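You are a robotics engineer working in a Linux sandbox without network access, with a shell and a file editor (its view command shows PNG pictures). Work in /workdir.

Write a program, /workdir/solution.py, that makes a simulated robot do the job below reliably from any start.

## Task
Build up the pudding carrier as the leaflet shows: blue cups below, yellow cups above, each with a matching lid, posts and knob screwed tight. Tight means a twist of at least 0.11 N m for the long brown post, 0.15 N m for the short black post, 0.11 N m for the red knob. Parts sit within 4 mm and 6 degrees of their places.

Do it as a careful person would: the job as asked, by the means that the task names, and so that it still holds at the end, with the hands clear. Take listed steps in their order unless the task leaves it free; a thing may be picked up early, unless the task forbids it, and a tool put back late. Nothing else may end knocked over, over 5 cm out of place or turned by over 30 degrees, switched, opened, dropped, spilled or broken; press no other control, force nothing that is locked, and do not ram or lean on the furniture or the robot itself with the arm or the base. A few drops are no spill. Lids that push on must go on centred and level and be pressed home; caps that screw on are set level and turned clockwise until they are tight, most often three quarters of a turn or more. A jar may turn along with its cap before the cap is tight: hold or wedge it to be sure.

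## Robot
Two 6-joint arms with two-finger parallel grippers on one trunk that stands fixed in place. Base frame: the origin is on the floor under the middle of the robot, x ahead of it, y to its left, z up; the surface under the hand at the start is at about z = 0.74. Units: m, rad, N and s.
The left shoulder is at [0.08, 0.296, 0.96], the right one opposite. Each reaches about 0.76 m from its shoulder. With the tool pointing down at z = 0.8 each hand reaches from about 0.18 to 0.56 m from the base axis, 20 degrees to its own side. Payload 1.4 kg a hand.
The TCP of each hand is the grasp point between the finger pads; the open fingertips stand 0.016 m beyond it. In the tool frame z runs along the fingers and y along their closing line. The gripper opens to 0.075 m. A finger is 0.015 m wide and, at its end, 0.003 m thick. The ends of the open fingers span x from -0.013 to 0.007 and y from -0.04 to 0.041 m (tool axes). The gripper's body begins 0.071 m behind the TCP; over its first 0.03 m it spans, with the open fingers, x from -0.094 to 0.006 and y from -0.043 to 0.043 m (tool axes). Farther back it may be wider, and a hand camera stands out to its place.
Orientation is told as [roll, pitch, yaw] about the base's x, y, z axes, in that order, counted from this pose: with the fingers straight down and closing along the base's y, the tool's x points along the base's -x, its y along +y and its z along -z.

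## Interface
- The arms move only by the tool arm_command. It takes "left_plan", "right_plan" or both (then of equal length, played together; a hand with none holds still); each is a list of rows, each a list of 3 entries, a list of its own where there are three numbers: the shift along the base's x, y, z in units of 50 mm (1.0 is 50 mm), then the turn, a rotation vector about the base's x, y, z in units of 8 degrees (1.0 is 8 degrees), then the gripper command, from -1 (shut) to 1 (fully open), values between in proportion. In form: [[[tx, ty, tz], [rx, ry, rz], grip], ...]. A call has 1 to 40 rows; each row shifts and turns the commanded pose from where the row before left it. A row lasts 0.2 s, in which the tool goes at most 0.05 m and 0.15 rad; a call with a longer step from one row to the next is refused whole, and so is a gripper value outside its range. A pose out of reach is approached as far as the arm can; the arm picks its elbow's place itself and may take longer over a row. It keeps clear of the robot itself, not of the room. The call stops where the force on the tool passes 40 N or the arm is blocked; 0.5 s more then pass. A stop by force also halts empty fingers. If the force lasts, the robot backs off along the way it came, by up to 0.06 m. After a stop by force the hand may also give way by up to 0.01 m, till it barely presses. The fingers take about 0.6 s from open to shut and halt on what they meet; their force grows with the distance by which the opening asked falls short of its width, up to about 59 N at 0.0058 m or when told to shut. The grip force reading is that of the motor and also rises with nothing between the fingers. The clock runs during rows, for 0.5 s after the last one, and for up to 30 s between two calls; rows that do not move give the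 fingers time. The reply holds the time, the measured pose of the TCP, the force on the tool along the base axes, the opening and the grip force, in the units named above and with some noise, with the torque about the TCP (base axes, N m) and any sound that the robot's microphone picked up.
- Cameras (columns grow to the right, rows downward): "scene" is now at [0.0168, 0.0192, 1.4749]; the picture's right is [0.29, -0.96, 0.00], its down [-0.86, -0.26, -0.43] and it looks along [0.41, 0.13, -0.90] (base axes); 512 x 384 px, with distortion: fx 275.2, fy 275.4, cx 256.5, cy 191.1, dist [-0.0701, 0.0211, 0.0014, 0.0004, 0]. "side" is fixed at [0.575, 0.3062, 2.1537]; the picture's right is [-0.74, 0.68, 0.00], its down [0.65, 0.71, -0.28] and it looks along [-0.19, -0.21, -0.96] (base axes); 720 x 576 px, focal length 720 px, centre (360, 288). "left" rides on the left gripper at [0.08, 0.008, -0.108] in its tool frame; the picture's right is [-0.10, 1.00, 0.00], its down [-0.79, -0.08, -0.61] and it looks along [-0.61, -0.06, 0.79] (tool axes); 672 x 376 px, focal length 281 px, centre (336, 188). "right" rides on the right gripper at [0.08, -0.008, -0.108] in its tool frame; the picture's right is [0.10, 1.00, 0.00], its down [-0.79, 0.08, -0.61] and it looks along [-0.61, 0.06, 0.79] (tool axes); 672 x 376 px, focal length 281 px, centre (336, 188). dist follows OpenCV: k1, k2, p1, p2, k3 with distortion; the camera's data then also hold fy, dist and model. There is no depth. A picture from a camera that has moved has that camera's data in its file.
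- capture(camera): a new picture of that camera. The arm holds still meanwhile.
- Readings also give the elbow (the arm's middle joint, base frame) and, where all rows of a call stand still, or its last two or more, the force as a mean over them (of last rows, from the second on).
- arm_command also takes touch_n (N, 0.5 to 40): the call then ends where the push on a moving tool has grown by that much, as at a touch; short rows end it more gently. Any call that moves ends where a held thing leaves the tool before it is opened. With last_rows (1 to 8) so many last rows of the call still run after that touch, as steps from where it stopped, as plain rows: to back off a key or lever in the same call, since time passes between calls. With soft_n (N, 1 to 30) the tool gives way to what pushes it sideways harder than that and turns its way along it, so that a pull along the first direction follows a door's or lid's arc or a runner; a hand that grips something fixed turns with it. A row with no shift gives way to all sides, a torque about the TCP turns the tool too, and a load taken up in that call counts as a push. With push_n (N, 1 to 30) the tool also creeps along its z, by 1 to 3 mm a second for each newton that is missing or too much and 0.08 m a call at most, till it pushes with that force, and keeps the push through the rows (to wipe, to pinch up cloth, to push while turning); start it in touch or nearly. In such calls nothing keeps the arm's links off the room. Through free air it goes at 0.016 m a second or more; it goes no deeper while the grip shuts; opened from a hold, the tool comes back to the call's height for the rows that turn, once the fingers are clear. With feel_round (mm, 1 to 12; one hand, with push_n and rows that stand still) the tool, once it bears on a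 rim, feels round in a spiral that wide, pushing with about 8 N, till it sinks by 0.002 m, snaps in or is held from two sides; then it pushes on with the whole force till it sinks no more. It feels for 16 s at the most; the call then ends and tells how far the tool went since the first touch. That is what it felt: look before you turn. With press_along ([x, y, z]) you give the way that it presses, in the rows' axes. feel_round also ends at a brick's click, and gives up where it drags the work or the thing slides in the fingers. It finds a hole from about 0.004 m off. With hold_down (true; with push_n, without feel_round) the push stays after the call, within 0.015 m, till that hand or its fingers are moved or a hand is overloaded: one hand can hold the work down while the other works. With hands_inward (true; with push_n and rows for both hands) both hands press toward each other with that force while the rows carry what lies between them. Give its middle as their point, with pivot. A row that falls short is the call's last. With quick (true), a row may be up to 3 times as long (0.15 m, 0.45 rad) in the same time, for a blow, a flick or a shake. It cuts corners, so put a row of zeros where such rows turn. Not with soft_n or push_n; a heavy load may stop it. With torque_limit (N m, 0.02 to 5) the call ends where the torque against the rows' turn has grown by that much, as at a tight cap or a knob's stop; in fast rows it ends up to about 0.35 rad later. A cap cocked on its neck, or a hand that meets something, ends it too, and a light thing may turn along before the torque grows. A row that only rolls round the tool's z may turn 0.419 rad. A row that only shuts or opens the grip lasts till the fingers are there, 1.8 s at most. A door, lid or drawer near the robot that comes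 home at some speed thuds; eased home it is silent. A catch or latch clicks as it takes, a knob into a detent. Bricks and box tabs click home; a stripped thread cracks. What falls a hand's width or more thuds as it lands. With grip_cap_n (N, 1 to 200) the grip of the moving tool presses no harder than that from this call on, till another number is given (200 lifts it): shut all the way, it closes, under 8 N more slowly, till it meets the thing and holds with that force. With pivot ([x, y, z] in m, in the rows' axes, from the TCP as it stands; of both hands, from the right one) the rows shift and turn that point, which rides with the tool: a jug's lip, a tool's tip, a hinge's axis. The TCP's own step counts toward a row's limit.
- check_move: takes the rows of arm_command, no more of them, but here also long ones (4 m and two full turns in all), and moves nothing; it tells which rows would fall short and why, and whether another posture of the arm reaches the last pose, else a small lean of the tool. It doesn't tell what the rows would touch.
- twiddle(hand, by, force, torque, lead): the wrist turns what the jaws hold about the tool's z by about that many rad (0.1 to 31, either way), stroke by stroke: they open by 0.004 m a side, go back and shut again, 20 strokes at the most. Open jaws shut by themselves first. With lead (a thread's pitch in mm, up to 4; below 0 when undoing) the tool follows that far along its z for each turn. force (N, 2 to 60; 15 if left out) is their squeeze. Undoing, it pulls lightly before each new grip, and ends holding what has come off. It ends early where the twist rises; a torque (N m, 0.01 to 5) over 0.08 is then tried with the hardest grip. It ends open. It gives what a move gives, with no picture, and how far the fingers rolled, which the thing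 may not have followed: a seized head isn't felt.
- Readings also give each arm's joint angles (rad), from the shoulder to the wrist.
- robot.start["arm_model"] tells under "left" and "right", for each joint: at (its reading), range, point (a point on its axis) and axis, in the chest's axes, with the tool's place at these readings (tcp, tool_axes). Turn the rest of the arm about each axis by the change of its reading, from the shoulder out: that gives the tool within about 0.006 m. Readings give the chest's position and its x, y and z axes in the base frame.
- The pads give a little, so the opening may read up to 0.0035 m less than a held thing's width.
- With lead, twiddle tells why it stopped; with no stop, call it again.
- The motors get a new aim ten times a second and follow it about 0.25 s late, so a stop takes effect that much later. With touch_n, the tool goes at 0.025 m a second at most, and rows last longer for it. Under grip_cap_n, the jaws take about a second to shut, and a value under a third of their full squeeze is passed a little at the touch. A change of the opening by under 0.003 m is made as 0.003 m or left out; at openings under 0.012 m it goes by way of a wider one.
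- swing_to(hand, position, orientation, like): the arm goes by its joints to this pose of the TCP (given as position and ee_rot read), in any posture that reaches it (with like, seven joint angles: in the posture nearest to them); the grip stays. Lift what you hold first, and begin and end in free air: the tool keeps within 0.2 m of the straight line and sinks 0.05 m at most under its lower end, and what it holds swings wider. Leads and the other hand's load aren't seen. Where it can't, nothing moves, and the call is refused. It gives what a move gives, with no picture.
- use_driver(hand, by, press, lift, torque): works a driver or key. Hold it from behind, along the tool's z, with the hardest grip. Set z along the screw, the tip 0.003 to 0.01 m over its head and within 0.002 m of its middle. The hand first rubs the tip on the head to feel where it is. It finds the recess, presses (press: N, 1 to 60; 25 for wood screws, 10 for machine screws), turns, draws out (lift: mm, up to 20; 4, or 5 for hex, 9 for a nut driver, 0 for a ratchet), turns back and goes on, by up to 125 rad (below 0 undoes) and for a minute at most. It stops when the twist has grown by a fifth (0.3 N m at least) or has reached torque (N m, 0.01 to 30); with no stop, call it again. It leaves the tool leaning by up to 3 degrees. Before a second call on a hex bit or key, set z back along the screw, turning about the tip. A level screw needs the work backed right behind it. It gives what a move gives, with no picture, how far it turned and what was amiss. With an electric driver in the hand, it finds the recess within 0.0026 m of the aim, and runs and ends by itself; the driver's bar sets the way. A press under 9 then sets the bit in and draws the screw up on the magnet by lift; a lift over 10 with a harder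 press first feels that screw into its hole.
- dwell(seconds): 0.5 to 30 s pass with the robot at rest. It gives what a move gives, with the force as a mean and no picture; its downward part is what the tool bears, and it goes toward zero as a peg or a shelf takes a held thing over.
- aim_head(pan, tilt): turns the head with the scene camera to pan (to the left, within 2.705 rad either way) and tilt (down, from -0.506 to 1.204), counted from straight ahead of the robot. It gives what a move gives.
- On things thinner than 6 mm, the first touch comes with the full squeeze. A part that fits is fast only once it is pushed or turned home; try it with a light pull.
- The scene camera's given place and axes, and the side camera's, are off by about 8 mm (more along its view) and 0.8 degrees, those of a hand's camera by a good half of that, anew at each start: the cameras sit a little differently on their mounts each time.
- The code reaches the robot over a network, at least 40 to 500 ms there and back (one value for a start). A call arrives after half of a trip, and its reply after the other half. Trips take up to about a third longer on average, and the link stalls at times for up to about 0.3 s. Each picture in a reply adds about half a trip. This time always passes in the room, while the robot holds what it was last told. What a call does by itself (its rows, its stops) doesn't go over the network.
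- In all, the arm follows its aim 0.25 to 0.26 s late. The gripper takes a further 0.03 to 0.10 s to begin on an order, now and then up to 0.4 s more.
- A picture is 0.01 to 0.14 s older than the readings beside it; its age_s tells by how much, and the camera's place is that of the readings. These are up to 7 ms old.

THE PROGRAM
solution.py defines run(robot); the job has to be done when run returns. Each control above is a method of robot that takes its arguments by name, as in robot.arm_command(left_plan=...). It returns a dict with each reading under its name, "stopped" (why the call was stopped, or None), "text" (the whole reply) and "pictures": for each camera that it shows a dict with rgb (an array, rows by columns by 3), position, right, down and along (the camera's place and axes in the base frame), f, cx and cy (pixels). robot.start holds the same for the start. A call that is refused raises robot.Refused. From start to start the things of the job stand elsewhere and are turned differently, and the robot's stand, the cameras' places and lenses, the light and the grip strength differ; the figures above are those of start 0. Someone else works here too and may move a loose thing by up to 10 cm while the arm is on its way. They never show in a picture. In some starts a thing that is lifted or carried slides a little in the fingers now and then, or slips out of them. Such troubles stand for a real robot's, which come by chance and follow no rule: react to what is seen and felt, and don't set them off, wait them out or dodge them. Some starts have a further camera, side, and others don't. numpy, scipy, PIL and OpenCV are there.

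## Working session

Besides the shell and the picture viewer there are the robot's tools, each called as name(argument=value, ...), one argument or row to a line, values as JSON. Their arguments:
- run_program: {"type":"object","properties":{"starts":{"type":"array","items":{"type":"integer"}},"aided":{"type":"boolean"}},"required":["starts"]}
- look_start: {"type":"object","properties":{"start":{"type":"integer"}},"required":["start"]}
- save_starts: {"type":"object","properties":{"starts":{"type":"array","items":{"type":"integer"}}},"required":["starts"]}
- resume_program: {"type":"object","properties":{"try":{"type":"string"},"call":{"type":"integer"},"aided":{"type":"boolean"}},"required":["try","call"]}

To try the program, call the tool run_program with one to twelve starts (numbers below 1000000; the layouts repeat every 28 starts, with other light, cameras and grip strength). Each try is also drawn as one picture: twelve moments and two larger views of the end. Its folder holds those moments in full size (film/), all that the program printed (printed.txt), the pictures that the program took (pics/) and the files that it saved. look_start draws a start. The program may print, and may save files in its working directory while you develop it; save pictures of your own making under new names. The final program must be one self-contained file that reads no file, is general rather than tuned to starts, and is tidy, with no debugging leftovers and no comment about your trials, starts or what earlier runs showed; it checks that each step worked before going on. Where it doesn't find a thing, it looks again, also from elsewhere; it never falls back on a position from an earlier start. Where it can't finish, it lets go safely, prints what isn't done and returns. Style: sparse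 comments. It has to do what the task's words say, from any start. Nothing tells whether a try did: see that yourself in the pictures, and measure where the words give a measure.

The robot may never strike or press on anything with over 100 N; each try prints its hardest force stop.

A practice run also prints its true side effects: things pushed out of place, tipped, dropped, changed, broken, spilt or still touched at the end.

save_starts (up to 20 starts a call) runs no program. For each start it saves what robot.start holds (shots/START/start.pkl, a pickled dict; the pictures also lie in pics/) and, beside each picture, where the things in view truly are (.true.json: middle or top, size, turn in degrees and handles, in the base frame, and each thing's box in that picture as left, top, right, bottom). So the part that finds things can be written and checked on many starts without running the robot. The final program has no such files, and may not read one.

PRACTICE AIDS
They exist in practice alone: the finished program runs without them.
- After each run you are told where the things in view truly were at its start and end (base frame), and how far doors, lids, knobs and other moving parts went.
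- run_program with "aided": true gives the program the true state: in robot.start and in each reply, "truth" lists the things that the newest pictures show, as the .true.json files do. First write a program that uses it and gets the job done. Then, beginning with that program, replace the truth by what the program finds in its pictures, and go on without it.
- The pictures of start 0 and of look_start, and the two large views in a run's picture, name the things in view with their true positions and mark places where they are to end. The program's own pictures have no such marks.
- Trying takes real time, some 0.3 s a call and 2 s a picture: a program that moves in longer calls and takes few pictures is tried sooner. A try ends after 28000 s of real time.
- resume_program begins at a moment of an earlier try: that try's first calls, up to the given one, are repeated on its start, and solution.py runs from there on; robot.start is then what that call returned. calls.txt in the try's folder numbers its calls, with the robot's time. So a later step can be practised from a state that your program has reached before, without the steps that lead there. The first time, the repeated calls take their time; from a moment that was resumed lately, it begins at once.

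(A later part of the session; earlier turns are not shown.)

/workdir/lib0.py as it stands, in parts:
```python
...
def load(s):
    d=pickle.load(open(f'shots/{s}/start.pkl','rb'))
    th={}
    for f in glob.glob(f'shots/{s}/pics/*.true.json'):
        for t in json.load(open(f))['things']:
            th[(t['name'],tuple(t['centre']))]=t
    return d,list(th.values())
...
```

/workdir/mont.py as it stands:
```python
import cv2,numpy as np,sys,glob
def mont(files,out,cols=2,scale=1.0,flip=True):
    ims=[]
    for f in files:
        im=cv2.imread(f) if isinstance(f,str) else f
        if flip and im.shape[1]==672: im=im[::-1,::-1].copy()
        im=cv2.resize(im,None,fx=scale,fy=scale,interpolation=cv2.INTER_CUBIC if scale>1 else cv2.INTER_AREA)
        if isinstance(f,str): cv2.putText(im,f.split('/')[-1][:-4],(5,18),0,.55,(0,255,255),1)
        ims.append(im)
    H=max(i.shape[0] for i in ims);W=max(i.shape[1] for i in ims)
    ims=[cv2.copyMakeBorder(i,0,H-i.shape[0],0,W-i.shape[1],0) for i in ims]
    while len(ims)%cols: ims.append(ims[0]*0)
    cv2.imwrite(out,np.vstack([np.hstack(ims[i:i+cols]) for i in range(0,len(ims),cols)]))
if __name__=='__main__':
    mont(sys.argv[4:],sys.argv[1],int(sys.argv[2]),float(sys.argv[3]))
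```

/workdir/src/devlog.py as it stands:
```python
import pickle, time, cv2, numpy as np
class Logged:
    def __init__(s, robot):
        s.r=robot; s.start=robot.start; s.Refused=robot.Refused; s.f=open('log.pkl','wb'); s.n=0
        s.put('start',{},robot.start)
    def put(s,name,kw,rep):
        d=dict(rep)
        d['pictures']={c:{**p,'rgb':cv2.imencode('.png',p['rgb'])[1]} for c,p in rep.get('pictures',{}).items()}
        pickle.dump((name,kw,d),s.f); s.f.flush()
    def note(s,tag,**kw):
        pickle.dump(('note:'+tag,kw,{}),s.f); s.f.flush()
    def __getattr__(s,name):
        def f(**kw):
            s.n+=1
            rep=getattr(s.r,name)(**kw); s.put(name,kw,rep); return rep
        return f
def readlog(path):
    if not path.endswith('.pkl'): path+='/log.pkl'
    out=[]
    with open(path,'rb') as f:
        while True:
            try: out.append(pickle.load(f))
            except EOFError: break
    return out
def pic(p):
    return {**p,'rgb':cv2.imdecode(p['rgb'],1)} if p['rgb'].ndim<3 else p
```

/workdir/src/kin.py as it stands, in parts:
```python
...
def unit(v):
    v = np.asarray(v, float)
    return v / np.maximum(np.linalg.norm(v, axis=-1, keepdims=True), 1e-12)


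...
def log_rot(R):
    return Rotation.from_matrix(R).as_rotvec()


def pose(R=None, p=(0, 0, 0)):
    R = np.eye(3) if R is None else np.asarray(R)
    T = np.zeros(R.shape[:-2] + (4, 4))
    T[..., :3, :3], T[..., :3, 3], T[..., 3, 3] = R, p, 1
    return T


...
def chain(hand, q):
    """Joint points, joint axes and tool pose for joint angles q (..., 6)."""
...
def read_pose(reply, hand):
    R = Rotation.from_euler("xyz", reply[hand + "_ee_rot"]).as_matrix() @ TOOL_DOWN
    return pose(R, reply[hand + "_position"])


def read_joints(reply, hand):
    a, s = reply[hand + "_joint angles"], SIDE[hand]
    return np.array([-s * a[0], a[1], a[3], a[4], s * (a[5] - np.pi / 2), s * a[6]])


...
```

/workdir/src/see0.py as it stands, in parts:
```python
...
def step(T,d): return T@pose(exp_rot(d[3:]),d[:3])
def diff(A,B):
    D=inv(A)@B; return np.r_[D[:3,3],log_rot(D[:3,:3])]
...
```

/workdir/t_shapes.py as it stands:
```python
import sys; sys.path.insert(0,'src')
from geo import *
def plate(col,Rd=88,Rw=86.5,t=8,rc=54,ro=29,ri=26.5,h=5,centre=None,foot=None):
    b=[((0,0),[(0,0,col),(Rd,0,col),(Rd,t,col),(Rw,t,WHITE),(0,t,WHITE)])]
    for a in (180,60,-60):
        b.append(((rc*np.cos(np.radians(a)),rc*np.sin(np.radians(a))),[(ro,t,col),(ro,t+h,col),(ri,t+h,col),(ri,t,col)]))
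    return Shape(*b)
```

run_program(
  starts=[0],
)

```text
start 0: the program ran to its end; ended at 234 s after 249 calls; force stops 0; side effects: none; picture: runs/007_start0/film.png
truly, at the start (base frame, m): upper tier middle [0.457, -0.136, 0.764], turned -91.0 degrees; blue pudding cup middle [0.459, 0.25, 0.775], turned -90.0 degrees; blue cup lid middle [0.34, 0.452, 0.767], turned -143.0 degrees; blue pudding cup middle [0.359, 0.337, 0.775], turned -90.0 degrees; blue cup lid middle [0.529, 0.104, 0.763], turned 137.0 degrees; blue pudding cup middle [0.227, 0.008, 0.775], turned 8.0 degrees; blue cup lid middle [0.252, -0.07, 0.767], turned 91.0 degrees; yellow pudding cup middle [0.459, 0.337, 0.775], turned -90.0 degrees; yellow cup lid middle [0.249, 0.265, 0.767], turned -151.0 degrees; yellow pudding cup middle [0.475, 0.437, 0.775], turned 58.0 degrees; yellow cup lid middle [0.23, 0.449, 0.767], turned 139.0 degrees; yellow pudding cup middle [0.35, 0.259, 0.775], turned -56.0 degrees; yellow cup lid middle [0.28, -0.268, 0.767], turned 152.0 degrees; long brown post middle [0.236, 0.167, 0.767], turned 9.0 degrees; short black post middle [0.319, -0.168, 0.766], turned 94.0 degrees; red knob middle [0.334, -0.027, 0.767], turned 175.0 degrees
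truly, at the end (base frame, m): upper tier middle [0.457, -0.136, 0.764], turned -91.0 degrees; blue pudding cup middle [0.459, 0.25, 0.775], turned -90.0 degrees; blue cup lid middle [0.34, 0.452, 0.767], turned -143.0 degrees; blue pudding cup middle [0.359, 0.337, 0.775], turned -90.0 degrees; blue cup lid middle [0.529, 0.104, 0.763], turned 137.0 degrees; blue pudding cup middle [0.227, 0.008, 0.775], turned 8.0 degrees; blue cup lid middle [0.252, -0.07, 0.767], turned 91.0 degrees; yellow pudding cup middle [0.459, 0.337, 0.775], turned -90.0 degrees; yellow cup lid middle [0.249, 0.265, 0.767], turned -151.0 degrees; yellow pudding cup middle [0.475, 0.437, 0.775], turned 58.0 degrees; yellow cup lid middle [0.23, 0.449, 0.767], turned 139.0 degrees; yellow pudding cup middle [0.35, 0.259, 0.775], turned -56.0 degrees; yellow cup lid middle [0.28, -0.268, 0.767], turned 152.0 degrees; long brown post middle [0.236, 0.167, 0.767], turned 9.0 degrees; short black post middle [0.319, -0.168, 0.766], turned 94.0 degrees; red knob middle [0.334, -0.027, 0.767], turned 175.0 degrees
.926]
left [0.402 0.308 0.864] low [0.837 0.913 0.944]
left [0.369 0.342 0.852] low [0.84  0.866 0.971]
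left [0.447 0.242 0.846] low [0.83  0.874 0.926]
left [0.392 0.204 0.864] low [0.837 0.913 0.944]
left [0.353 0.177 0.852] low [0.84  0.866 0.971]
left [0.386 0.1   0.836] low [0.82  0.876 0.916]
left [0.319 0.1   0.854] low [0.828 0.903 0.935]
left [0.271 0.1   0.842] low [0.83  0.856 0.961]
left [0.39  0.11  0.836] low [0.82  0.867 0.916]
left [0.343 0.158 0.854] low [0.83  0.903 0.937]
left [0.31  0.192 0.842] low [0.83  0.856 0.961]
left [0.399 0.114 0.836] low [0.82  0.87  0.916]
left [0.394 0.181 0.854] low [0.825 0.903 0.932]
left [0.391 0.228 0.842] low [0.83  0.856 0.961]
left [ 0.248 -0.056  0.838] low [0.82  0.865 0.918]
left [0.23  0.008 0.856] low [0.832 0.905 0.939]
left [0.218 0.054 0.844] low [0.832 0.858 0.963]
left [0.28 0.42 0.97] low [0.836 0.871 0.966]
right [ 0.305 -0.172  0.837] low [0.821 0.935 0.917]
right [ 0.241 -0.192  0.855] low [0.836 0.904 0.943]
right [ 0.196 -0.206  0.843] low [0.831 0.857 0.962]
right [ 0.318 -0.182  0.837] low [0.821 0.874 0.917]
right [ 0.313 -0.249  0.855] low [0.824 0.904 0.928]
right [ 0.31  -0.296  0.843] low [0.831 0.857 0.962]
right [ 0.327 -0.179  0.837] low [0.815 0.864 0.917]
unreach right [ 0.36688593 -0.2337868   0.8549959 ] [0.09926134 0.40876749 1.84865744 1.15359993 0.42647676 2.15941756]
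unreach right [ 0.39481004 -0.27214958  0.84296887] [-0.09840433  0.71349289  1.51413141  1.46866865  0.5340524   2.45384835]
right [ 0.443 -0.136  0.835] low [0.819 0.933 0.915]
right [ 0.376 -0.136  0.853] low [0.828 0.902 0.935]
right [ 0.328 -0.136  0.841] low [0.829 0.855 0.96 ]
right [ 0.445 -0.143  0.835] low [0.819 0.869 0.915]
right [ 0.386 -0.175  0.853] low [0.829 0.902 0.936]
right [ 0.344 -0.198  0.841] low [0.829 0.855 0.96 ]
right [ 0.452 -0.149  0.835] low [0.819 0.871 0.915]
right [ 0.428 -0.212  0.853] low [0.825 0.902 0.932]
right [ 0.41  -0.256  0.841] low [0.829 0.855 0.96 ]
right [ 0.324 -0.037  0.838] low [0.818 0.864 0.918]
right [ 0.277 -0.085  0.856] low [0.833 0.905 0.94 ]
right [ 0.244 -0.119  0.844] low [0.832 0.858 0.963]
right [ 0.332 -0.041  0.838] low [0.822 0.877 0.918]
right [ 0.32  -0.107  0.856] low [0.83  0.905 0.937]
right [ 0.312 -0.154  0.844] low [0.832 0.858 0.963]
right [0.232 0.153 0.838] low [0.822 0.875 0.918]
right [0.214 0.089 0.856] low [0.833 0.905 0.94 ]
right [0.202 0.043 0.844] low [0.832 0.858 0.963]
right [ 0.45 -0.05  0.9 ] low [0.839 0.87  0.969]
```

```bash
cd /workdir; P=runs/007_start0/pics; F=$(ls $P/*_left.png | sed -n 2,9p); python3 mont.py v/a.png 2 1.05 $F; python3 - <<'E'
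from t_v2 import *
np.set_printoptions(precision=1,suppress=True,linewidth=190)
L=readlog('runs/007_start0'); i0=[i for i,l in enumerate(L) if l[0]=='note:fine'][0]
Q=[];C=[]
for i in range(i0-1,len(L)):
    if L[i][0]=='note:cmd': Q.append(read_joints(L[i-1][2],'right'));C.append(ik('right',L[i][1]['T'])[0]); 
Q=np.array(Q);C=np.array(C)
for j in range(6):
    s=slice(16*j,16*j+17); print(j,'cmd',((C[s,j]-C[0,j])*1000).round(0)); print('  act',((Q[s,j]-C[0,j])*1000).round(0), 'others',np.ptp(Q[s],axis=0)*1000)
E
```

```text
0 cmd [ 0.  3.  6.  9. 12. 15. 18. 21. 24. 21. 18. 15. 12.  9.  6.  3. -0.]
  act [ 6. 11. 11. 13. 16. 20. 23. 25. 27. 27. 25. 23. 23. 22. 22. 16. 15.] others [21.  5.  6. 12.  5.  5.]
1 cmd [-0.  5. 10. 15. 20. 25. 30. 35. 40. 35. 30. 25. 20. 15. 10.  5. -0.]
  act [214. 214. 221. 220. 230. 228. 228. 241. 239. 241. 241. 241. 242. 241. 241. 241. 241.] others [ 4. 28. 26. 19.  2.  3.]
2 cmd [-0.  5. 10. 15. 20. 25. 30. 35. 40. 35. 30. 25. 20. 15. 10.  5.  0.]
  act [-577. -573. -568. -549. -537. -530. -518. -519. -498. -511. -511. -525. -528. -546. -556. -561. -575.] others [ 4. 27. 79. 26.  2.  1.]
3 cmd [ 0.  3.  6.  9. 12. 15. 18. 21. 24. 21. 18. 15. 12.  9.  6.  3.  0.]
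  act [577. 577. 575. 575. 575. 575. 575. 578. 578. 580. 580. 587. 577. 577. 575. 577. 577.] others [ 4.  3. 21. 12.  2.  0.]
4 cmd [ 0.  3.  6.  9. 12. 15. 18. 21. 24. 21. 18. 15. 12.  9.  6.  3.  0.]
  act [-486. -486. -486. -486. -481. -481. -481. -476. -476. -476. -476. -476. -476. -476. -481. -479. -479.] others [ 4.  7. 26. 18. 10.  5.]
5 cmd [-0.  3.  6.  9. 12. 15. 18. 21. 24. 21. 18. 15. 12.  9.  6.  3. -0.]
  act [-408. -406. -406. -406. -404. -396. -396. -396. -389. -389. -390. -390. -396. -396. -396. -397. -399.] others [ 2.  9. 40. 37. 11. 19.]
```

View /workdir/v/a.png

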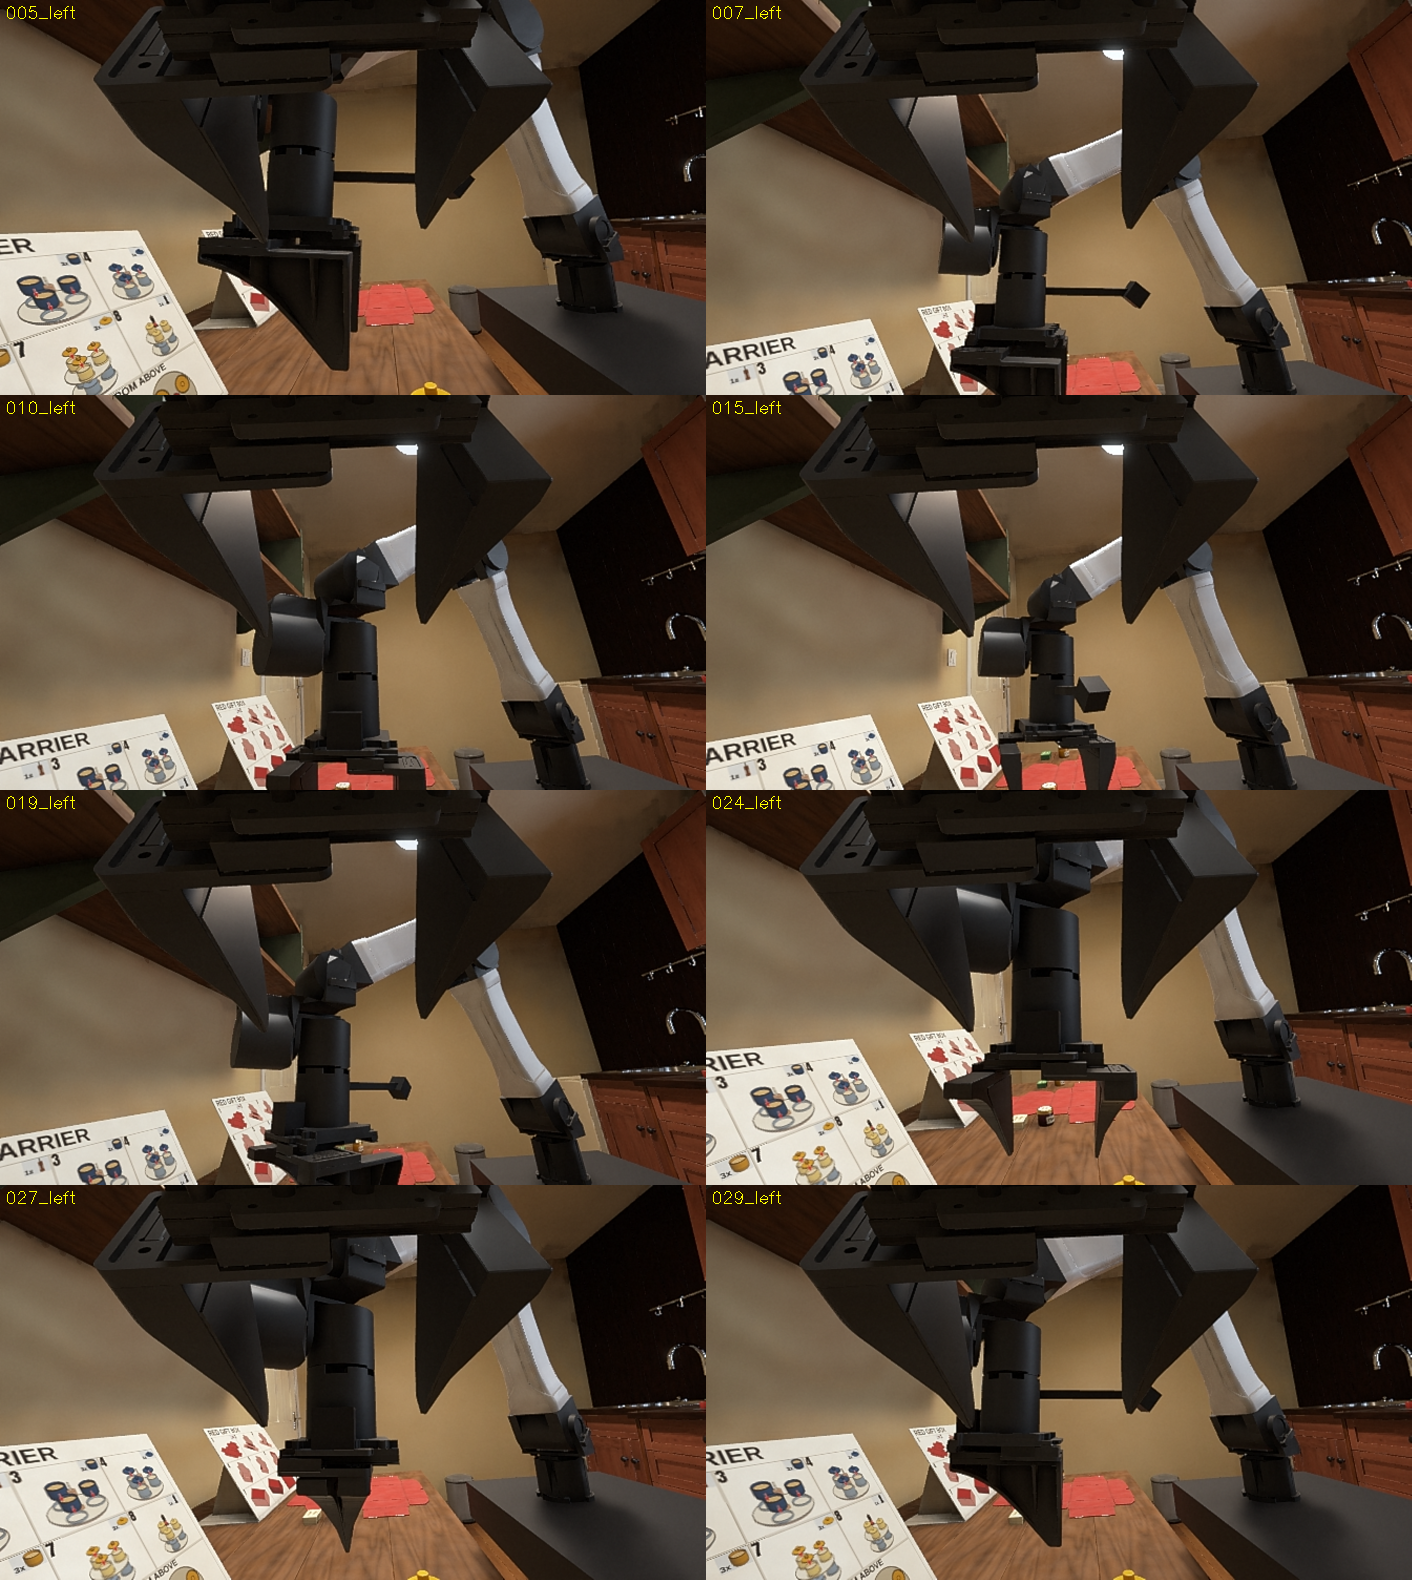

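```bash
cd /workdir; python3 - <<'E'
from t_v2 import *
np.set_printoptions(precision=0,suppress=True,linewidth=190)
L=readlog('runs/007_start0'); n=0
for i in range(len(L)):
    if L[i][0]=='note:fine': break
    if L[i][0]=='note:cmd':
        h=L[i][1]['hand']; T=L[i][1]['T']; r=L[i-1][2]; R=read_pose(r,h)
        e=np.r_[R[:3,3]-T[:3,3],log_rot(R[:3,:3]@T[:3,:3].T)]*1000
        extra=[l for l in r['text'].split('\n') if not l.startswith(('left','right','chest','head','time'))]
        n+=1
        if n%6==0 or np.abs(e).max()>30 or extra: print(n,h,e,read_joints(r,h)*100,len(L[i-1][1][h+'_plan']),extra)
E
```

```text
6 right [ 1.  1. -2. -5.  8.  9.] [  42.   32.  178.  105.   -0. -168.] 23 []
12 right [  2.  -2.  -4. -12.   2.  -5.] [-42.   8. 180. 126.  -1.  42.] 11 []
18 left [-0.  1. -3. 11.  4.  5.] [-64.  32. 199.  54. -40. -90.] 5 []
24 left [ 30. -15.   3.  74. 181.  -5.] [-80. -38. 261.  65.  16.  48.] 5 []
25 left [ 75. -29.  15. 148. 420.  -3.] [-80. -38. 261.  65.  16.  48.] 6 []
26 left [ -60. -103.   21. -158. -149. 1187.] [-80. -38. 261.  65.  16.  48.] 17 []
27 left [ -56. -170.    3.  175.  114. 1191.] [-80. -38. 261.  65.  16.  48.] 6 []
28 left [ -49.  -95.   20.  -64. -195.  191.] [-80. -38. 261.  65.  16.  48.] 11 []
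29 left [  10. -127.    3.   94.  173.  195.] [-80. -38. 261.  65.  16.  48.] 6 []
30 left [   9. -121.    4.   81.  204.  175.] [-37. 103.  83. 141.   3.  55.] 11 []
31 left [   7. -123.   -3.   12.  218.  198.] [-51.  39. 182.  73.  21.  68.] 5 []
32 left [   8. -123.   -1.  -35.  214.  194.] [-66.  13. 225.  38.  39.  78.] 4 []
33 left [   6. -124.    5.  214.   72.  179.] [-46.  96.  95. 131.  13. -16.] 10 []
34 left [   9. -125.   -3.  159.  137.  199.] [-33.  35. 188.  62.  -5. -27.] 5 []
35 left [   8. -125.   -2.  131.  178.  199.] [-19.   9. 232.  24. -21. -35.] 4 []
36 left [   7. -123.    5.  -52.  214.  177.] [-32.  93. 100. 133.  -4. 109.] 15 []
37 left [   6. -125.   -4. -107.  191.  195.] [-59.  59. 152. 102.  29. 138.] 5 []
38 left [   5. -122.   -2. -145.  161.  195.] [-81.  52. 169.  94.  53. 161.] 4 []
39 left [   7. -122.    4.   96.  164.  210.] [-70. 121.  52. 154.   3.  91.] 9 []
40 left [  -1. -113.  -10.   40.  197.  235.] [-91.  60. 157.  90.  31. 112.] 5 []
41 left [   3. -119.   -3.  -41.  185.  228.] [-111.   44.  187.   66.   54.  130.] 4 []
42 left [   7. -123.    8.  181.   29.  213.] [-77. 121.  49. 150.  11.  18.] 11 []
43 left [  -3. -115.  -11.  161.  139.  233.] [-76.  43. 185.  58.   9.  17.] 5 []
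44 left [   6. -122.   -2.   95.  161.  229.] [-74.  13. 234.  11.   7.  17.] 4 []
45 left [   4. -119.    4.  170.  -89.  217.] [-82. 101.  90. 123.  13. -47.] 10 []
46 left [   6. -121.   -3.  186.   -2.  234.] [-61.  52. 168.  66. -16. -64.] 5 []
47 left [   4. -119.   -4.  183.   65.  235.] [-41.  36. 201.  39. -43. -76.] 4 []
48 left [ 70. -40.  -5. 103.  79. 134.] [-100.  132.   30.  155.   -4.  -17.] 11 []
49 left [ 68. -39. -10.  88. 119. 110.] [-90.  47. 179.  54. -18. -24.] 5 []
50 left [ 73. -44.  -5.  76. 138.  86.] [-79.  23. 225.  10. -33. -29.] 4 []
51 left [ 73. -44.  -1. -31. 101. 135.] [ 25.  38. 143. 143.  -1. -11.] 14 []
54 right [ 37.  14.  14. -54. 184.  14.] [ 63. -53. 276.  37. -16. -27.] 4 []
55 right [  -85.   -10.    20.   385.  -296. -1165.] [ 63. -53. 276.  37. -16. -27.] 14 []
56 right [  -80.    57.     2.    51.   -34. -1186.] [ 63. -53. 276.  37. -16. -27.] 6 []
57 right [  -77.   104.    14.  -158.   129. -1182.] [ 63. -53. 276.  37. -16. -27.] 4 []
58 right [  -78.    97.    10.   235.  -607. -1042.] [120.  17. 233.  38. -61.   4.] 10 []
59 right [-133.   70.   20. -647.  -89. -208.] [  88.   87.  122.  153.  -50. -119.] 18 []
60 right [-132.   71.   12. -518.  -65. -451.] [ 113.   63.  161.  143.  -66. -165.] 5 []
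61 right [-116.   74.   20. -401.    4. -545.] [ 128.   62.  170.  146.  -72. -193.] 4 []
62 right [-118.   71.   15. -591. -323. -184.] [ 93.  77. 142. 124. -63. -68.] 9 []
63 right [-117.   74.   16. -467. -244. -420.] [108.  31. 203.  88. -78. -91.] 5 []
64 right [-115.   73.   16. -373. -182. -542.] [ 126.   16.  233.   76.  -91. -120.] 4 []
65 right [-117.   71.   21. -244. -620. -183.] [ 98.  41. 198.  53. -65.  14.] 9 []
66 right [-116.   73.   17. -204. -497. -420.] [ 87. -11. 257.   5. -50.  21.] 5 []
67 right [-113.   75.   22. -146. -393. -551.] [ 70. -42. 293. -27. -31.  26.] 4 []
68 right [-102.   56.   22. -429. -459. -168.] [129.  78. 134. 130. -59. -72.] 10 []
69 right [ -64.   97.   10. -544. -258. -347.] [134.  63. 155. 115. -67. -81.] 5 []
70 right [ -31.  131.   22. -686.  -59. -417.] [134.  63. 155. 115. -67. -81.] 4 []
71 right [ -75.   96.   41. -415. -628. -361.] [130. 103.  88. 153. -68. -34.] 9 []
72 right [ -72.   97.   36. -407. -437. -591.] [125.  38. 181.  84. -63. -28.] 5 []
73 right [ -70.   98.   37. -367. -281. -698.] [121.   4. 229.  42. -58. -24.] 4 []
74 right [  38.  -49.   64. -195. -455. -384.] [124. 106.  59. 152. -51. -32.] 11 []
75 right [  37.  -49.   58. -160. -273. -541.] [123.  32. 177.  70. -48. -30.] 5 []
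76 right [  36.  -45.   58. -123. -132. -599.] [121.  -1. 227.  28. -45. -30.] 4 []
77 right [  33.  -48.   61. -298.  -75. -538.] [ 58.  69. 100. 116. -52. -48.] 9 []
```

```bash
cd /workdir; python3 - <<'E'
from t_v2 import *
np.set_printoptions(precision=3,suppress=True,linewidth=190)
L=readlog('runs/007_start0'); n=0; base=set(L[0][2])
for i in range(len(L)):
    if L[i][0]=='note:fine': break
    if L[i][0]=='note:cmd':
        h=L[i][1]['hand']; T=L[i][1]['T']; r=L[i-1][2]; n+=1
        ex={k:v for k,v in r.items() if k not in base and 'allow' not in k}
        if n in (23,24,25,26,30,48,54,55,69): print(n,h,T[:3,3],ik(h,T)[0],r[h+'_position'],r['stopped'],ex, r['text'].split('\n')[:2] , r['text'].split('\n')[19:])
E
```

```text
23 left [0.222 0.171 0.838] [-0.628 -0.008  2.42   0.636  0.032  0.327] [0.22, 0.1704, 0.8377] None {'left_mean force': [-0.02, -1.29, -0.39], 'right_mean force': [1.68, -0.56, 0.31]} ['time_s: 62.2', 'left_position: [0.22, 0.1704, 0.8377]'] ["left joints allow a turn about the tool's z of: [1.396, -1.745]", 'chest position: [0.0001, 0.0, 0.9602]', 'chest axes: [[1.0, 0.0, 0.0], [0.0, 1.0, 0.0], [0.0, 0.0, 1.0]]', 'head pan, tilt: [0.297, 1.127]']
24 left [0.158 0.191 0.856] [-1.024 -0.745  2.807  0.691  0.323  0.659] [0.1879, 0.1764, 0.8587] None {'left hand out of reach, approached as far as the arm can': "row 2 (row 2: the arm would meet the robot's body; short by 0.012 m and 0.07 rad)"} ['time_s: 63.3', 'left_position: [0.1879, 0.1764, 0.8587]'] ['chest position: [0.0001, 0.0, 0.9602]', 'chest axes: [[1.0, 0.0, 0.0], [0.0, 1.0, 0.0], [0.0, 0.0, 1.0]]', 'head pan, tilt: [0.297, 1.127]']
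25 left [0.113 0.205 0.844] [-1.905 -0.754  2.9    1.028  0.749  1.617] [0.1878, 0.1764, 0.8586] None {'left hand out of reach, approached as far as the arm can': "row 1 (row 1: the arm would meet the robot's body; short by 0.023 m and 0.035 rad)"} ['time_s: 64.2', 'left_position: [0.1878, 0.1764, 0.8586]'] ['chest position: [0.0001, 0.0, 0.9602]', 'chest axes: [[1.0, 0.0, 0.0], [0.0, 1.0, 0.0], [0.0, 0.0, 1.0]]', 'head pan, tilt: [0.297, 1.127]']
26 left [0.248 0.279 0.838] [-0.248 -0.139  2.536  0.713 -0.095 -1.251] [0.1878, 0.1764, 0.8586] None {'left hand out of reach, approached as far as the arm can': "row 1 (row 1: the arm would meet the robot's body; short by 0.01 m and 0.14 rad)"} ['time_s: 65.1', 'left_position: [0.1878, 0.1764, 0.8586]'] ['chest position: [0.0001, 0.0, 0.9602]', 'chest axes: [[1.0, 0.0, 0.0], [0.0, 1.0, 0.0], [0.0, 0.0, 1.0]]', 'head pan, tilt: [0.297, 1.127]']
30 left [0.445 0.25  0.846] [-0.121  0.609  1.554  0.879  0.012  0.12 ] [0.4537, 0.1285, 0.8504] None {'left_mean force': [-2.19, 1.29, -0.46], 'right_mean force': [1.54, -0.31, 0.03]} ['time_s: 70.8', 'left_position: [0.4537, 0.1285, 0.8504]'] ["left joints allow a turn about the tool's z of: [2.618, -1.396]", 'chest position: [0.0001, 0.0, 0.9602]', 'chest axes: [[1.0, 0.0, 0.0], [0.0, 1.0, 0.0], [0.0, 0.0, 1.0]]', 'head pan, tilt: [0.297, 1.127]']
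48 left [ 0.248 -0.056  0.838] [-1.098  0.674  1.479  0.89  -0.02  -0.201] [0.3184, -0.0964, 0.8334] None {'left hand out of reach, approached as far as the arm can': 'row 7 (row 7: joint 4 at its end (1 is at the shoulder); short by 0.018 m and 0.035 rad)'} ['time_s: 106.7', 'left_position: [0.3184, -0.0964, 0.8334]'] ['chest position: [0.0001, 0.0, 0.9602]', 'chest axes: [[1.0, 0.0, 0.0], [0.0, 1.0, 0.0], [0.0, 0.0, 1.0]]', 'head pan, tilt: [0.297, 1.127]']
54 right [ 0.196 -0.206  0.843] [ 0.875 -0.996  3.009  0.465 -0.38  -0.443] [0.2334, -0.1921, 0.8572] None {'right hand out of reach, approached as far as the arm can': "row 1 (row 1: the arm would meet the robot's body; short by 0.017 m and 0.07 rad)"} ['time_s: 118.4', 'left_position: [0.3531, 0.3763, 0.9688]'] ['chest position: [0.0001, 0.0, 0.9602]', 'chest axes: [[1.0, 0.0, 0.0], [0.0, 1.0, 0.0], [0.0, 0.0, 1.0]]', 'head pan, tilt: [0.297, 1.127]']
55 right [ 0.318 -0.182  0.837] [0.509 0.234 2.147 0.706 0.084 0.989] [0.2333, -0.1921, 0.8572] None {'right hand out of reach, approached as far as the arm can': "row 1 (row 1: the arm would meet the robot's body; short by 0.009 m and 0.122 rad)"} ['time_s: 119.3', 'left_position: [0.3531, 0.3763, 0.9688]'] ['chest position: [0.0001, 0.0, 0.9602]', 'chest axes: [[1.0, 0.0, 0.0], [0.0, 1.0, 0.0], [0.0, 0.0, 1.0]]', 'head pan, tilt: [0.297, 1.127]']
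69 right [ 0.277 -0.085  0.856] [ 0.776 -0.013  2.394  0.261  0.012  0.021] [0.2135, 0.0119, 0.8661] None {'right hand out of reach, approached as far as the arm can': "row 2 (row 2: the arm would meet the robot's body; short by 0.022 m and 0.122 rad)"} ['time_s: 144.5', 'left_position: [0.3538, 0.3766, 0.9693]'] ['chest position: [0.0001, 0.0, 0.9602]', 'chest axes: [[1.0, 0.0, 0.0], [0.0, 1.0, 0.0], [0.0, 0.0, 1.0]]', 'head pan, tilt: [0.297, 1.127]']
```

```bash
cd /workdir
cat > t_cal3.py <<'E'
from t_v3 import *
np.set_printoptions(precision=1,suppress=True,linewidth=190)
D=pickle.load(open('v/cal.pkl','rb'))
def grav(h,q):
    P,A,T=chain(h,q)
    coms=[(P[1]+P[2])/2,(P[2]+P[3])/2,(P[3]+P[4])/2,P[4]+.06*T[:3,2]]; m=[1.4,1.0,.5,.9]; first=[1,2,3,5]
    return np.array([sum(mi*np.cross(c-P[j],[0,0,-9.81])@A[j] for c,mi,f in zip(coms,m,first) if f>=j) for j in range(6)])
blocks=dict(off=[.03]*6,g=[1e-5,.003,.003,.01,.01,.01],bl=[.002]*6,mount=[.004]*3+[.008]*3,root=[.008]*3+[.01]*3,len=[.002]*3,sc=[.01]*6,e=[.003]*6,s1=[.01]*6,c1=[.01]*6,s2=[.003]*6,c2=[.003]*6)
for (run,h),rows in D.items():
    Mn=np.mean([inv(r['R'])@r['C'] for r in rows],0); U,_,V=np.linalg.svd(Mn[:3,:3]); Mn[:3,:3]=U@V
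    for r in rows:
        r['qi']=ik(h,r['C']@inv(Mn))[0]; r['g']=grav(h,r['q'])
        r['L']=np.linalg.cholesky(np.linalg.inv(np.linalg.inv(r['H']/4)+np.diag([.0003]*3+[.002]*3)**2)).T
    W=pose(None,[.392,.098,.762] if run[-1]=='0' else [.527,-.002,.762])
    print(run,h,len(rows))
    b0=['off','g','bl','mount','root']
    for ex in ([],['len'],['sc'],['e'],['s1','c1'],['s2','c2'],['e','len','s1','c1']):
        use=b0+ex; sig=np.concatenate([blocks[k] for k in use])
        def res(x,raw=False):
            X=dict(zip(use,np.split(x*sig,np.cumsum([len(blocks[k]) for k in use])))); out=[]
            root=pose(None,[.06,.3*SIDE[h],.96]); RT=step(root,X['root'])@inv(root)
            for r in rows:
                q=r['q']; f=dict(off=1,g=r['g'],bl=r['sg'],sc=q-[0,.6,1.2,1,0,0],e=(r['qc']-q)*100,s1=np.sin(q),c1=np.cos(q),s2=np.sin(2*q),c2=np.cos(2*q))
                P,A,T=chain(h,r['qi']+sum(X[k]*f[k] for k in use if k in f))
                if 'len' in X: T[:3,3]+=X['len']@unit(np.diff(P[1:5],axis=0))
                C=step(RT@T@Mn,X['mount']); d=diff(r['T'],inv(C)@W)
                out.append(d if raw else r['L']@d)
            return (np.array(out),X) if raw else np.r_[np.concatenate(out),x]
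        x=np.zeros(len(sig))
        for it in range(4):
            r=res(x); J=np.stack([(res(x+1e-3*e)-r)/1e-3 for e in np.eye(len(x))],1); w=1/np.sqrt(1+(r/2)**2) if it>1 else 1+0*r; w[-len(x):]=1
            x-=np.linalg.solve(J.T@(w[:,None]*J),J.T@(w*r))
        r=res(x);R,X=res(x,1)
        print(' ',ex,'cost %.0f'%(4*(np.sqrt(1+(r/2)**2)-1)).sum(),'med mm',np.median(abs(R[:,:3]),0)*1e4,'mrad',np.median(abs(R[:,3:]),0)*1000,*[X[k]*1000 for k in (ex if len(ex)<3 else [])])
    print('   ',{k:str(v*1000) for k,v in X.items() if k in b0+['e']})
E
python3 t_cal3.py
```

```text
runs/006_start0 left 48
  [] cost 81 med mm [2.1 2.6 1.9] mrad [0.8 1.5 0.7]
  ['len'] cost 69 med mm [1.8 2.  1.3] mrad [1.  0.9 0.7] [-2.1 -2.4 -0.4]
  ['sc'] cost 68 med mm [1.6 2.  1.3] mrad [0.9 1.  1. ] [-4.  -3.1 -8.5 -6.7 -3.8  0.4]
  ['e'] cost 73 med mm [1.7 3.1 1.7] mrad [0.8 1.6 0.6] [-2.5 -0.3 -0.1 -0.1 -0.3 -0.5]
  ['s1', 'c1'] cost 64 med mm [1.6 1.9 1.4] mrad [1.  1.1 0.9] [-5.1 -2.8 -2.2  4.7 -7.3  0.2] [-0.6  5.7  9.  11.  -1.3 -1.2]
  ['s2', 'c2'] cost 65 med mm [1.5 1.8 1.5] mrad [0.8 1.2 1.1] [-1.4 -0.3  3.8  4.2 -4.6 -0.3] [-1.5  2.2 -0.3  0.3  0.3 -0.4]
  ['e', 'len', 's1', 'c1'] cost 53 med mm [1.5 1.9 1.1] mrad [0.9 0.9 0.8]
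    {'off': '[ -0.1  -6.5   3.8 -43.8  -3.8  27.9]', 'g': '[ 0.   0.4 -0.3  5.   1.1  0. ]', 'bl': '[-1.2 -0.2 -0.3 -0.3 -0.8 -0.2]', 'mount': '[-3.9  2.6 -0.8 -3.  -2.2 -1.7]', 'root': '[ 5.9 -1.5 -0.   0.3 -3.  -0. ]', 'e': '[-2.7 -0.2 -0.1 -0.  -0.3 -0.1]'}
runs/006_start0 right 48
  [] cost 151 med mm [5.4 3.6 2.5] mrad [1.3 1.7 1.6]
  ['len'] cost 139 med mm [5.  3.4 2.1] mrad [0.9 1.9 1.6] [-2.2 -2.8  1.1]
  ['sc'] cost 139 med mm [4.9 3.2 2.1] mrad [1.3 1.5 1.5] [ -2.5  -2.8 -10.5  -8.1  -9.1  -0.4]
  ['e'] cost 100 med mm [3.7 3.6 2.8] mrad [1.4 1.8 1. ] [-4.1 -0.3 -0.2  0.1 -1.3  0.3]
  ['s1', 'c1'] cost 135 med mm [4.8 3.1 1.8] mrad [1.6 1.6 1.9] [-3.7 -2.  -5.7 -7.1 -8.9 -0.5] [-0.5  6.   9.7  2.9 -7.9 -0.4]
  ['s2', 'c2'] cost 139 med mm [5.1 2.9 1.8] mrad [1.4 1.5 1.9] [-0.8  0.7  2.1  1.  -3.8 -0.4] [ 1.3  2.3  3.2  2.6 -2.4 -0.5]
  ['e', 'len', 's1', 'c1'] cost 79 med mm [2.8 2.5 1.5] mrad [1.3 1.3 1.3]
    {'off': '[ 11.4 -11.8   5.6 -80.1  -8.8  11.1]', 'g': '[0.  1.  0.8 4.7 2.6 0. ]', 'bl': '[-1.  -0.1 -0.1 -0.1 -0.8 -0.8]', 'mount': '[ 2.8  0.5  3.8 -6.4  4.7  0.8]', 'root': '[ -6.    3.3   2.    9.3 -12.9   1.3]', 'e': '[-4.2 -0.3 -0.2  0.2 -0.8  0.3]'}
runs/006_start2 left 48
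  [] cost 159 med mm [3.8 3.4 2.7] mrad [1.3 1.  0.8]
  ['len'] cost 143 med mm [2.3 3.6 2.2] mrad [0.7 0.8 1.1] [-3.1 -2.  -0. ]
  ['sc'] cost 144 med mm [2.6 3.7 2. ] mrad [0.8 0.9 1.5] [-7.6 -6.5 -6.5 -3.1 -7.5  0.9]
  ['e'] cost 80 med mm [3.2 4.2 2.2] mrad [1.1 1.1 0.9] [-5.9 -0.7 -0.3 -0.1 -1.6 -0.6]
  ['s1', 'c1'] cost 142 med mm [2.4 3.5 1.9] mrad [0.9 0.9 1.5] [-11.6  -2.5  -3.2  -1.2 -12.2   0.2] [ 1.1  5.6  5.1  1.6  1.3 -1.2]
  ['s2', 'c2'] cost 139 med mm [2.7 3.5 1.8] mrad [0.9 1.  1.3] [-2.7  0.   0.8 -0.3 -7.1 -1.4] [-4.1  1.6  0.8 -0.9  2.3  0.2]
  ['e', 'len', 's1', 'c1'] cost 68 med mm [2.5 2.6 1.4] mrad [0.8 1.  0.9]
    {'off': '[  2.7  13.2   1.5  17.1 -18.4   4.2]', 'g': '[ 0.   0.7 -0.3  8.   0.2  0. ]', 'bl': '[-0.6  0.1 -0.4 -0.7 -1.  -0.8]', 'mount': '[ 0.8  1.7 -6.8 -2.  -1.4 -2.1]', 'root': '[  5.7  -1.1   0.6   0.1 -17.2   0.3]', 'e': '[-5.4 -0.7 -0.3 -0.2 -1.1 -0.2]'}
runs/006_start2 right 44
  [] cost 99 med mm [3.4 4.  3.1] mrad [0.9 0.8 0.8]
  ['len'] cost 81 med mm [2.8 3.7 1.9] mrad [0.6 0.8 0.7] [-2.3 -3.5 -0.4]
  ['sc'] cost 85 med mm [2.7 2.9 1.8] mrad [0.8 1.1 1.1] [ -4.7  -5.8 -10.1  -6.8   3.3   0.2]
  ['e'] cost 70 med mm [2.8 3.4 3. ] mrad [1.1 0.9 0.7] [-4.5 -0.5 -0.4 -0.6 -1.2 -0.3]
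  ['s1', 'c1'] cost 84 med mm [2.6 3.7 1.8] mrad [0.9 1.  0.9] [-0.2 -3.1 -0.9 -6.1 -2.6  0.1] [ 9.6  4.2  9.4  1.4 -3.7  0.3]
  ['s2', 'c2'] cost 85 med mm [2.7 4.1 2.3] mrad [0.8 0.6 0.7] [ 0.6 -0.1  2.2 -0.7 -5.7 -0.4] [ 3.4  2.5  0.6  1.  -0.6  0. ]
  ['e', 'len', 's1', 'c1'] cost 51 med mm [1.9 2.7 1.4] mrad [0.6 0.7 0.7]
    {'off': '[  3.4   2.    8.3 -26.9  -6.8  23. ]', 'g': '[0.  0.8 0.2 1.9 5.7 0. ]', 'bl': '[-1.  -0.1  0.1  0.  -0.2 -0.5]', 'mount': '[ 2.   1.4 -2.3 -2.9  2.7 -1.2]', 'root': '[ -2.1   0.1   2.3  -1.8 -13.7   0.4]', 'e': '[-4.7 -0.3 -0.2 -0.3 -1.1 -0.9]'}
```

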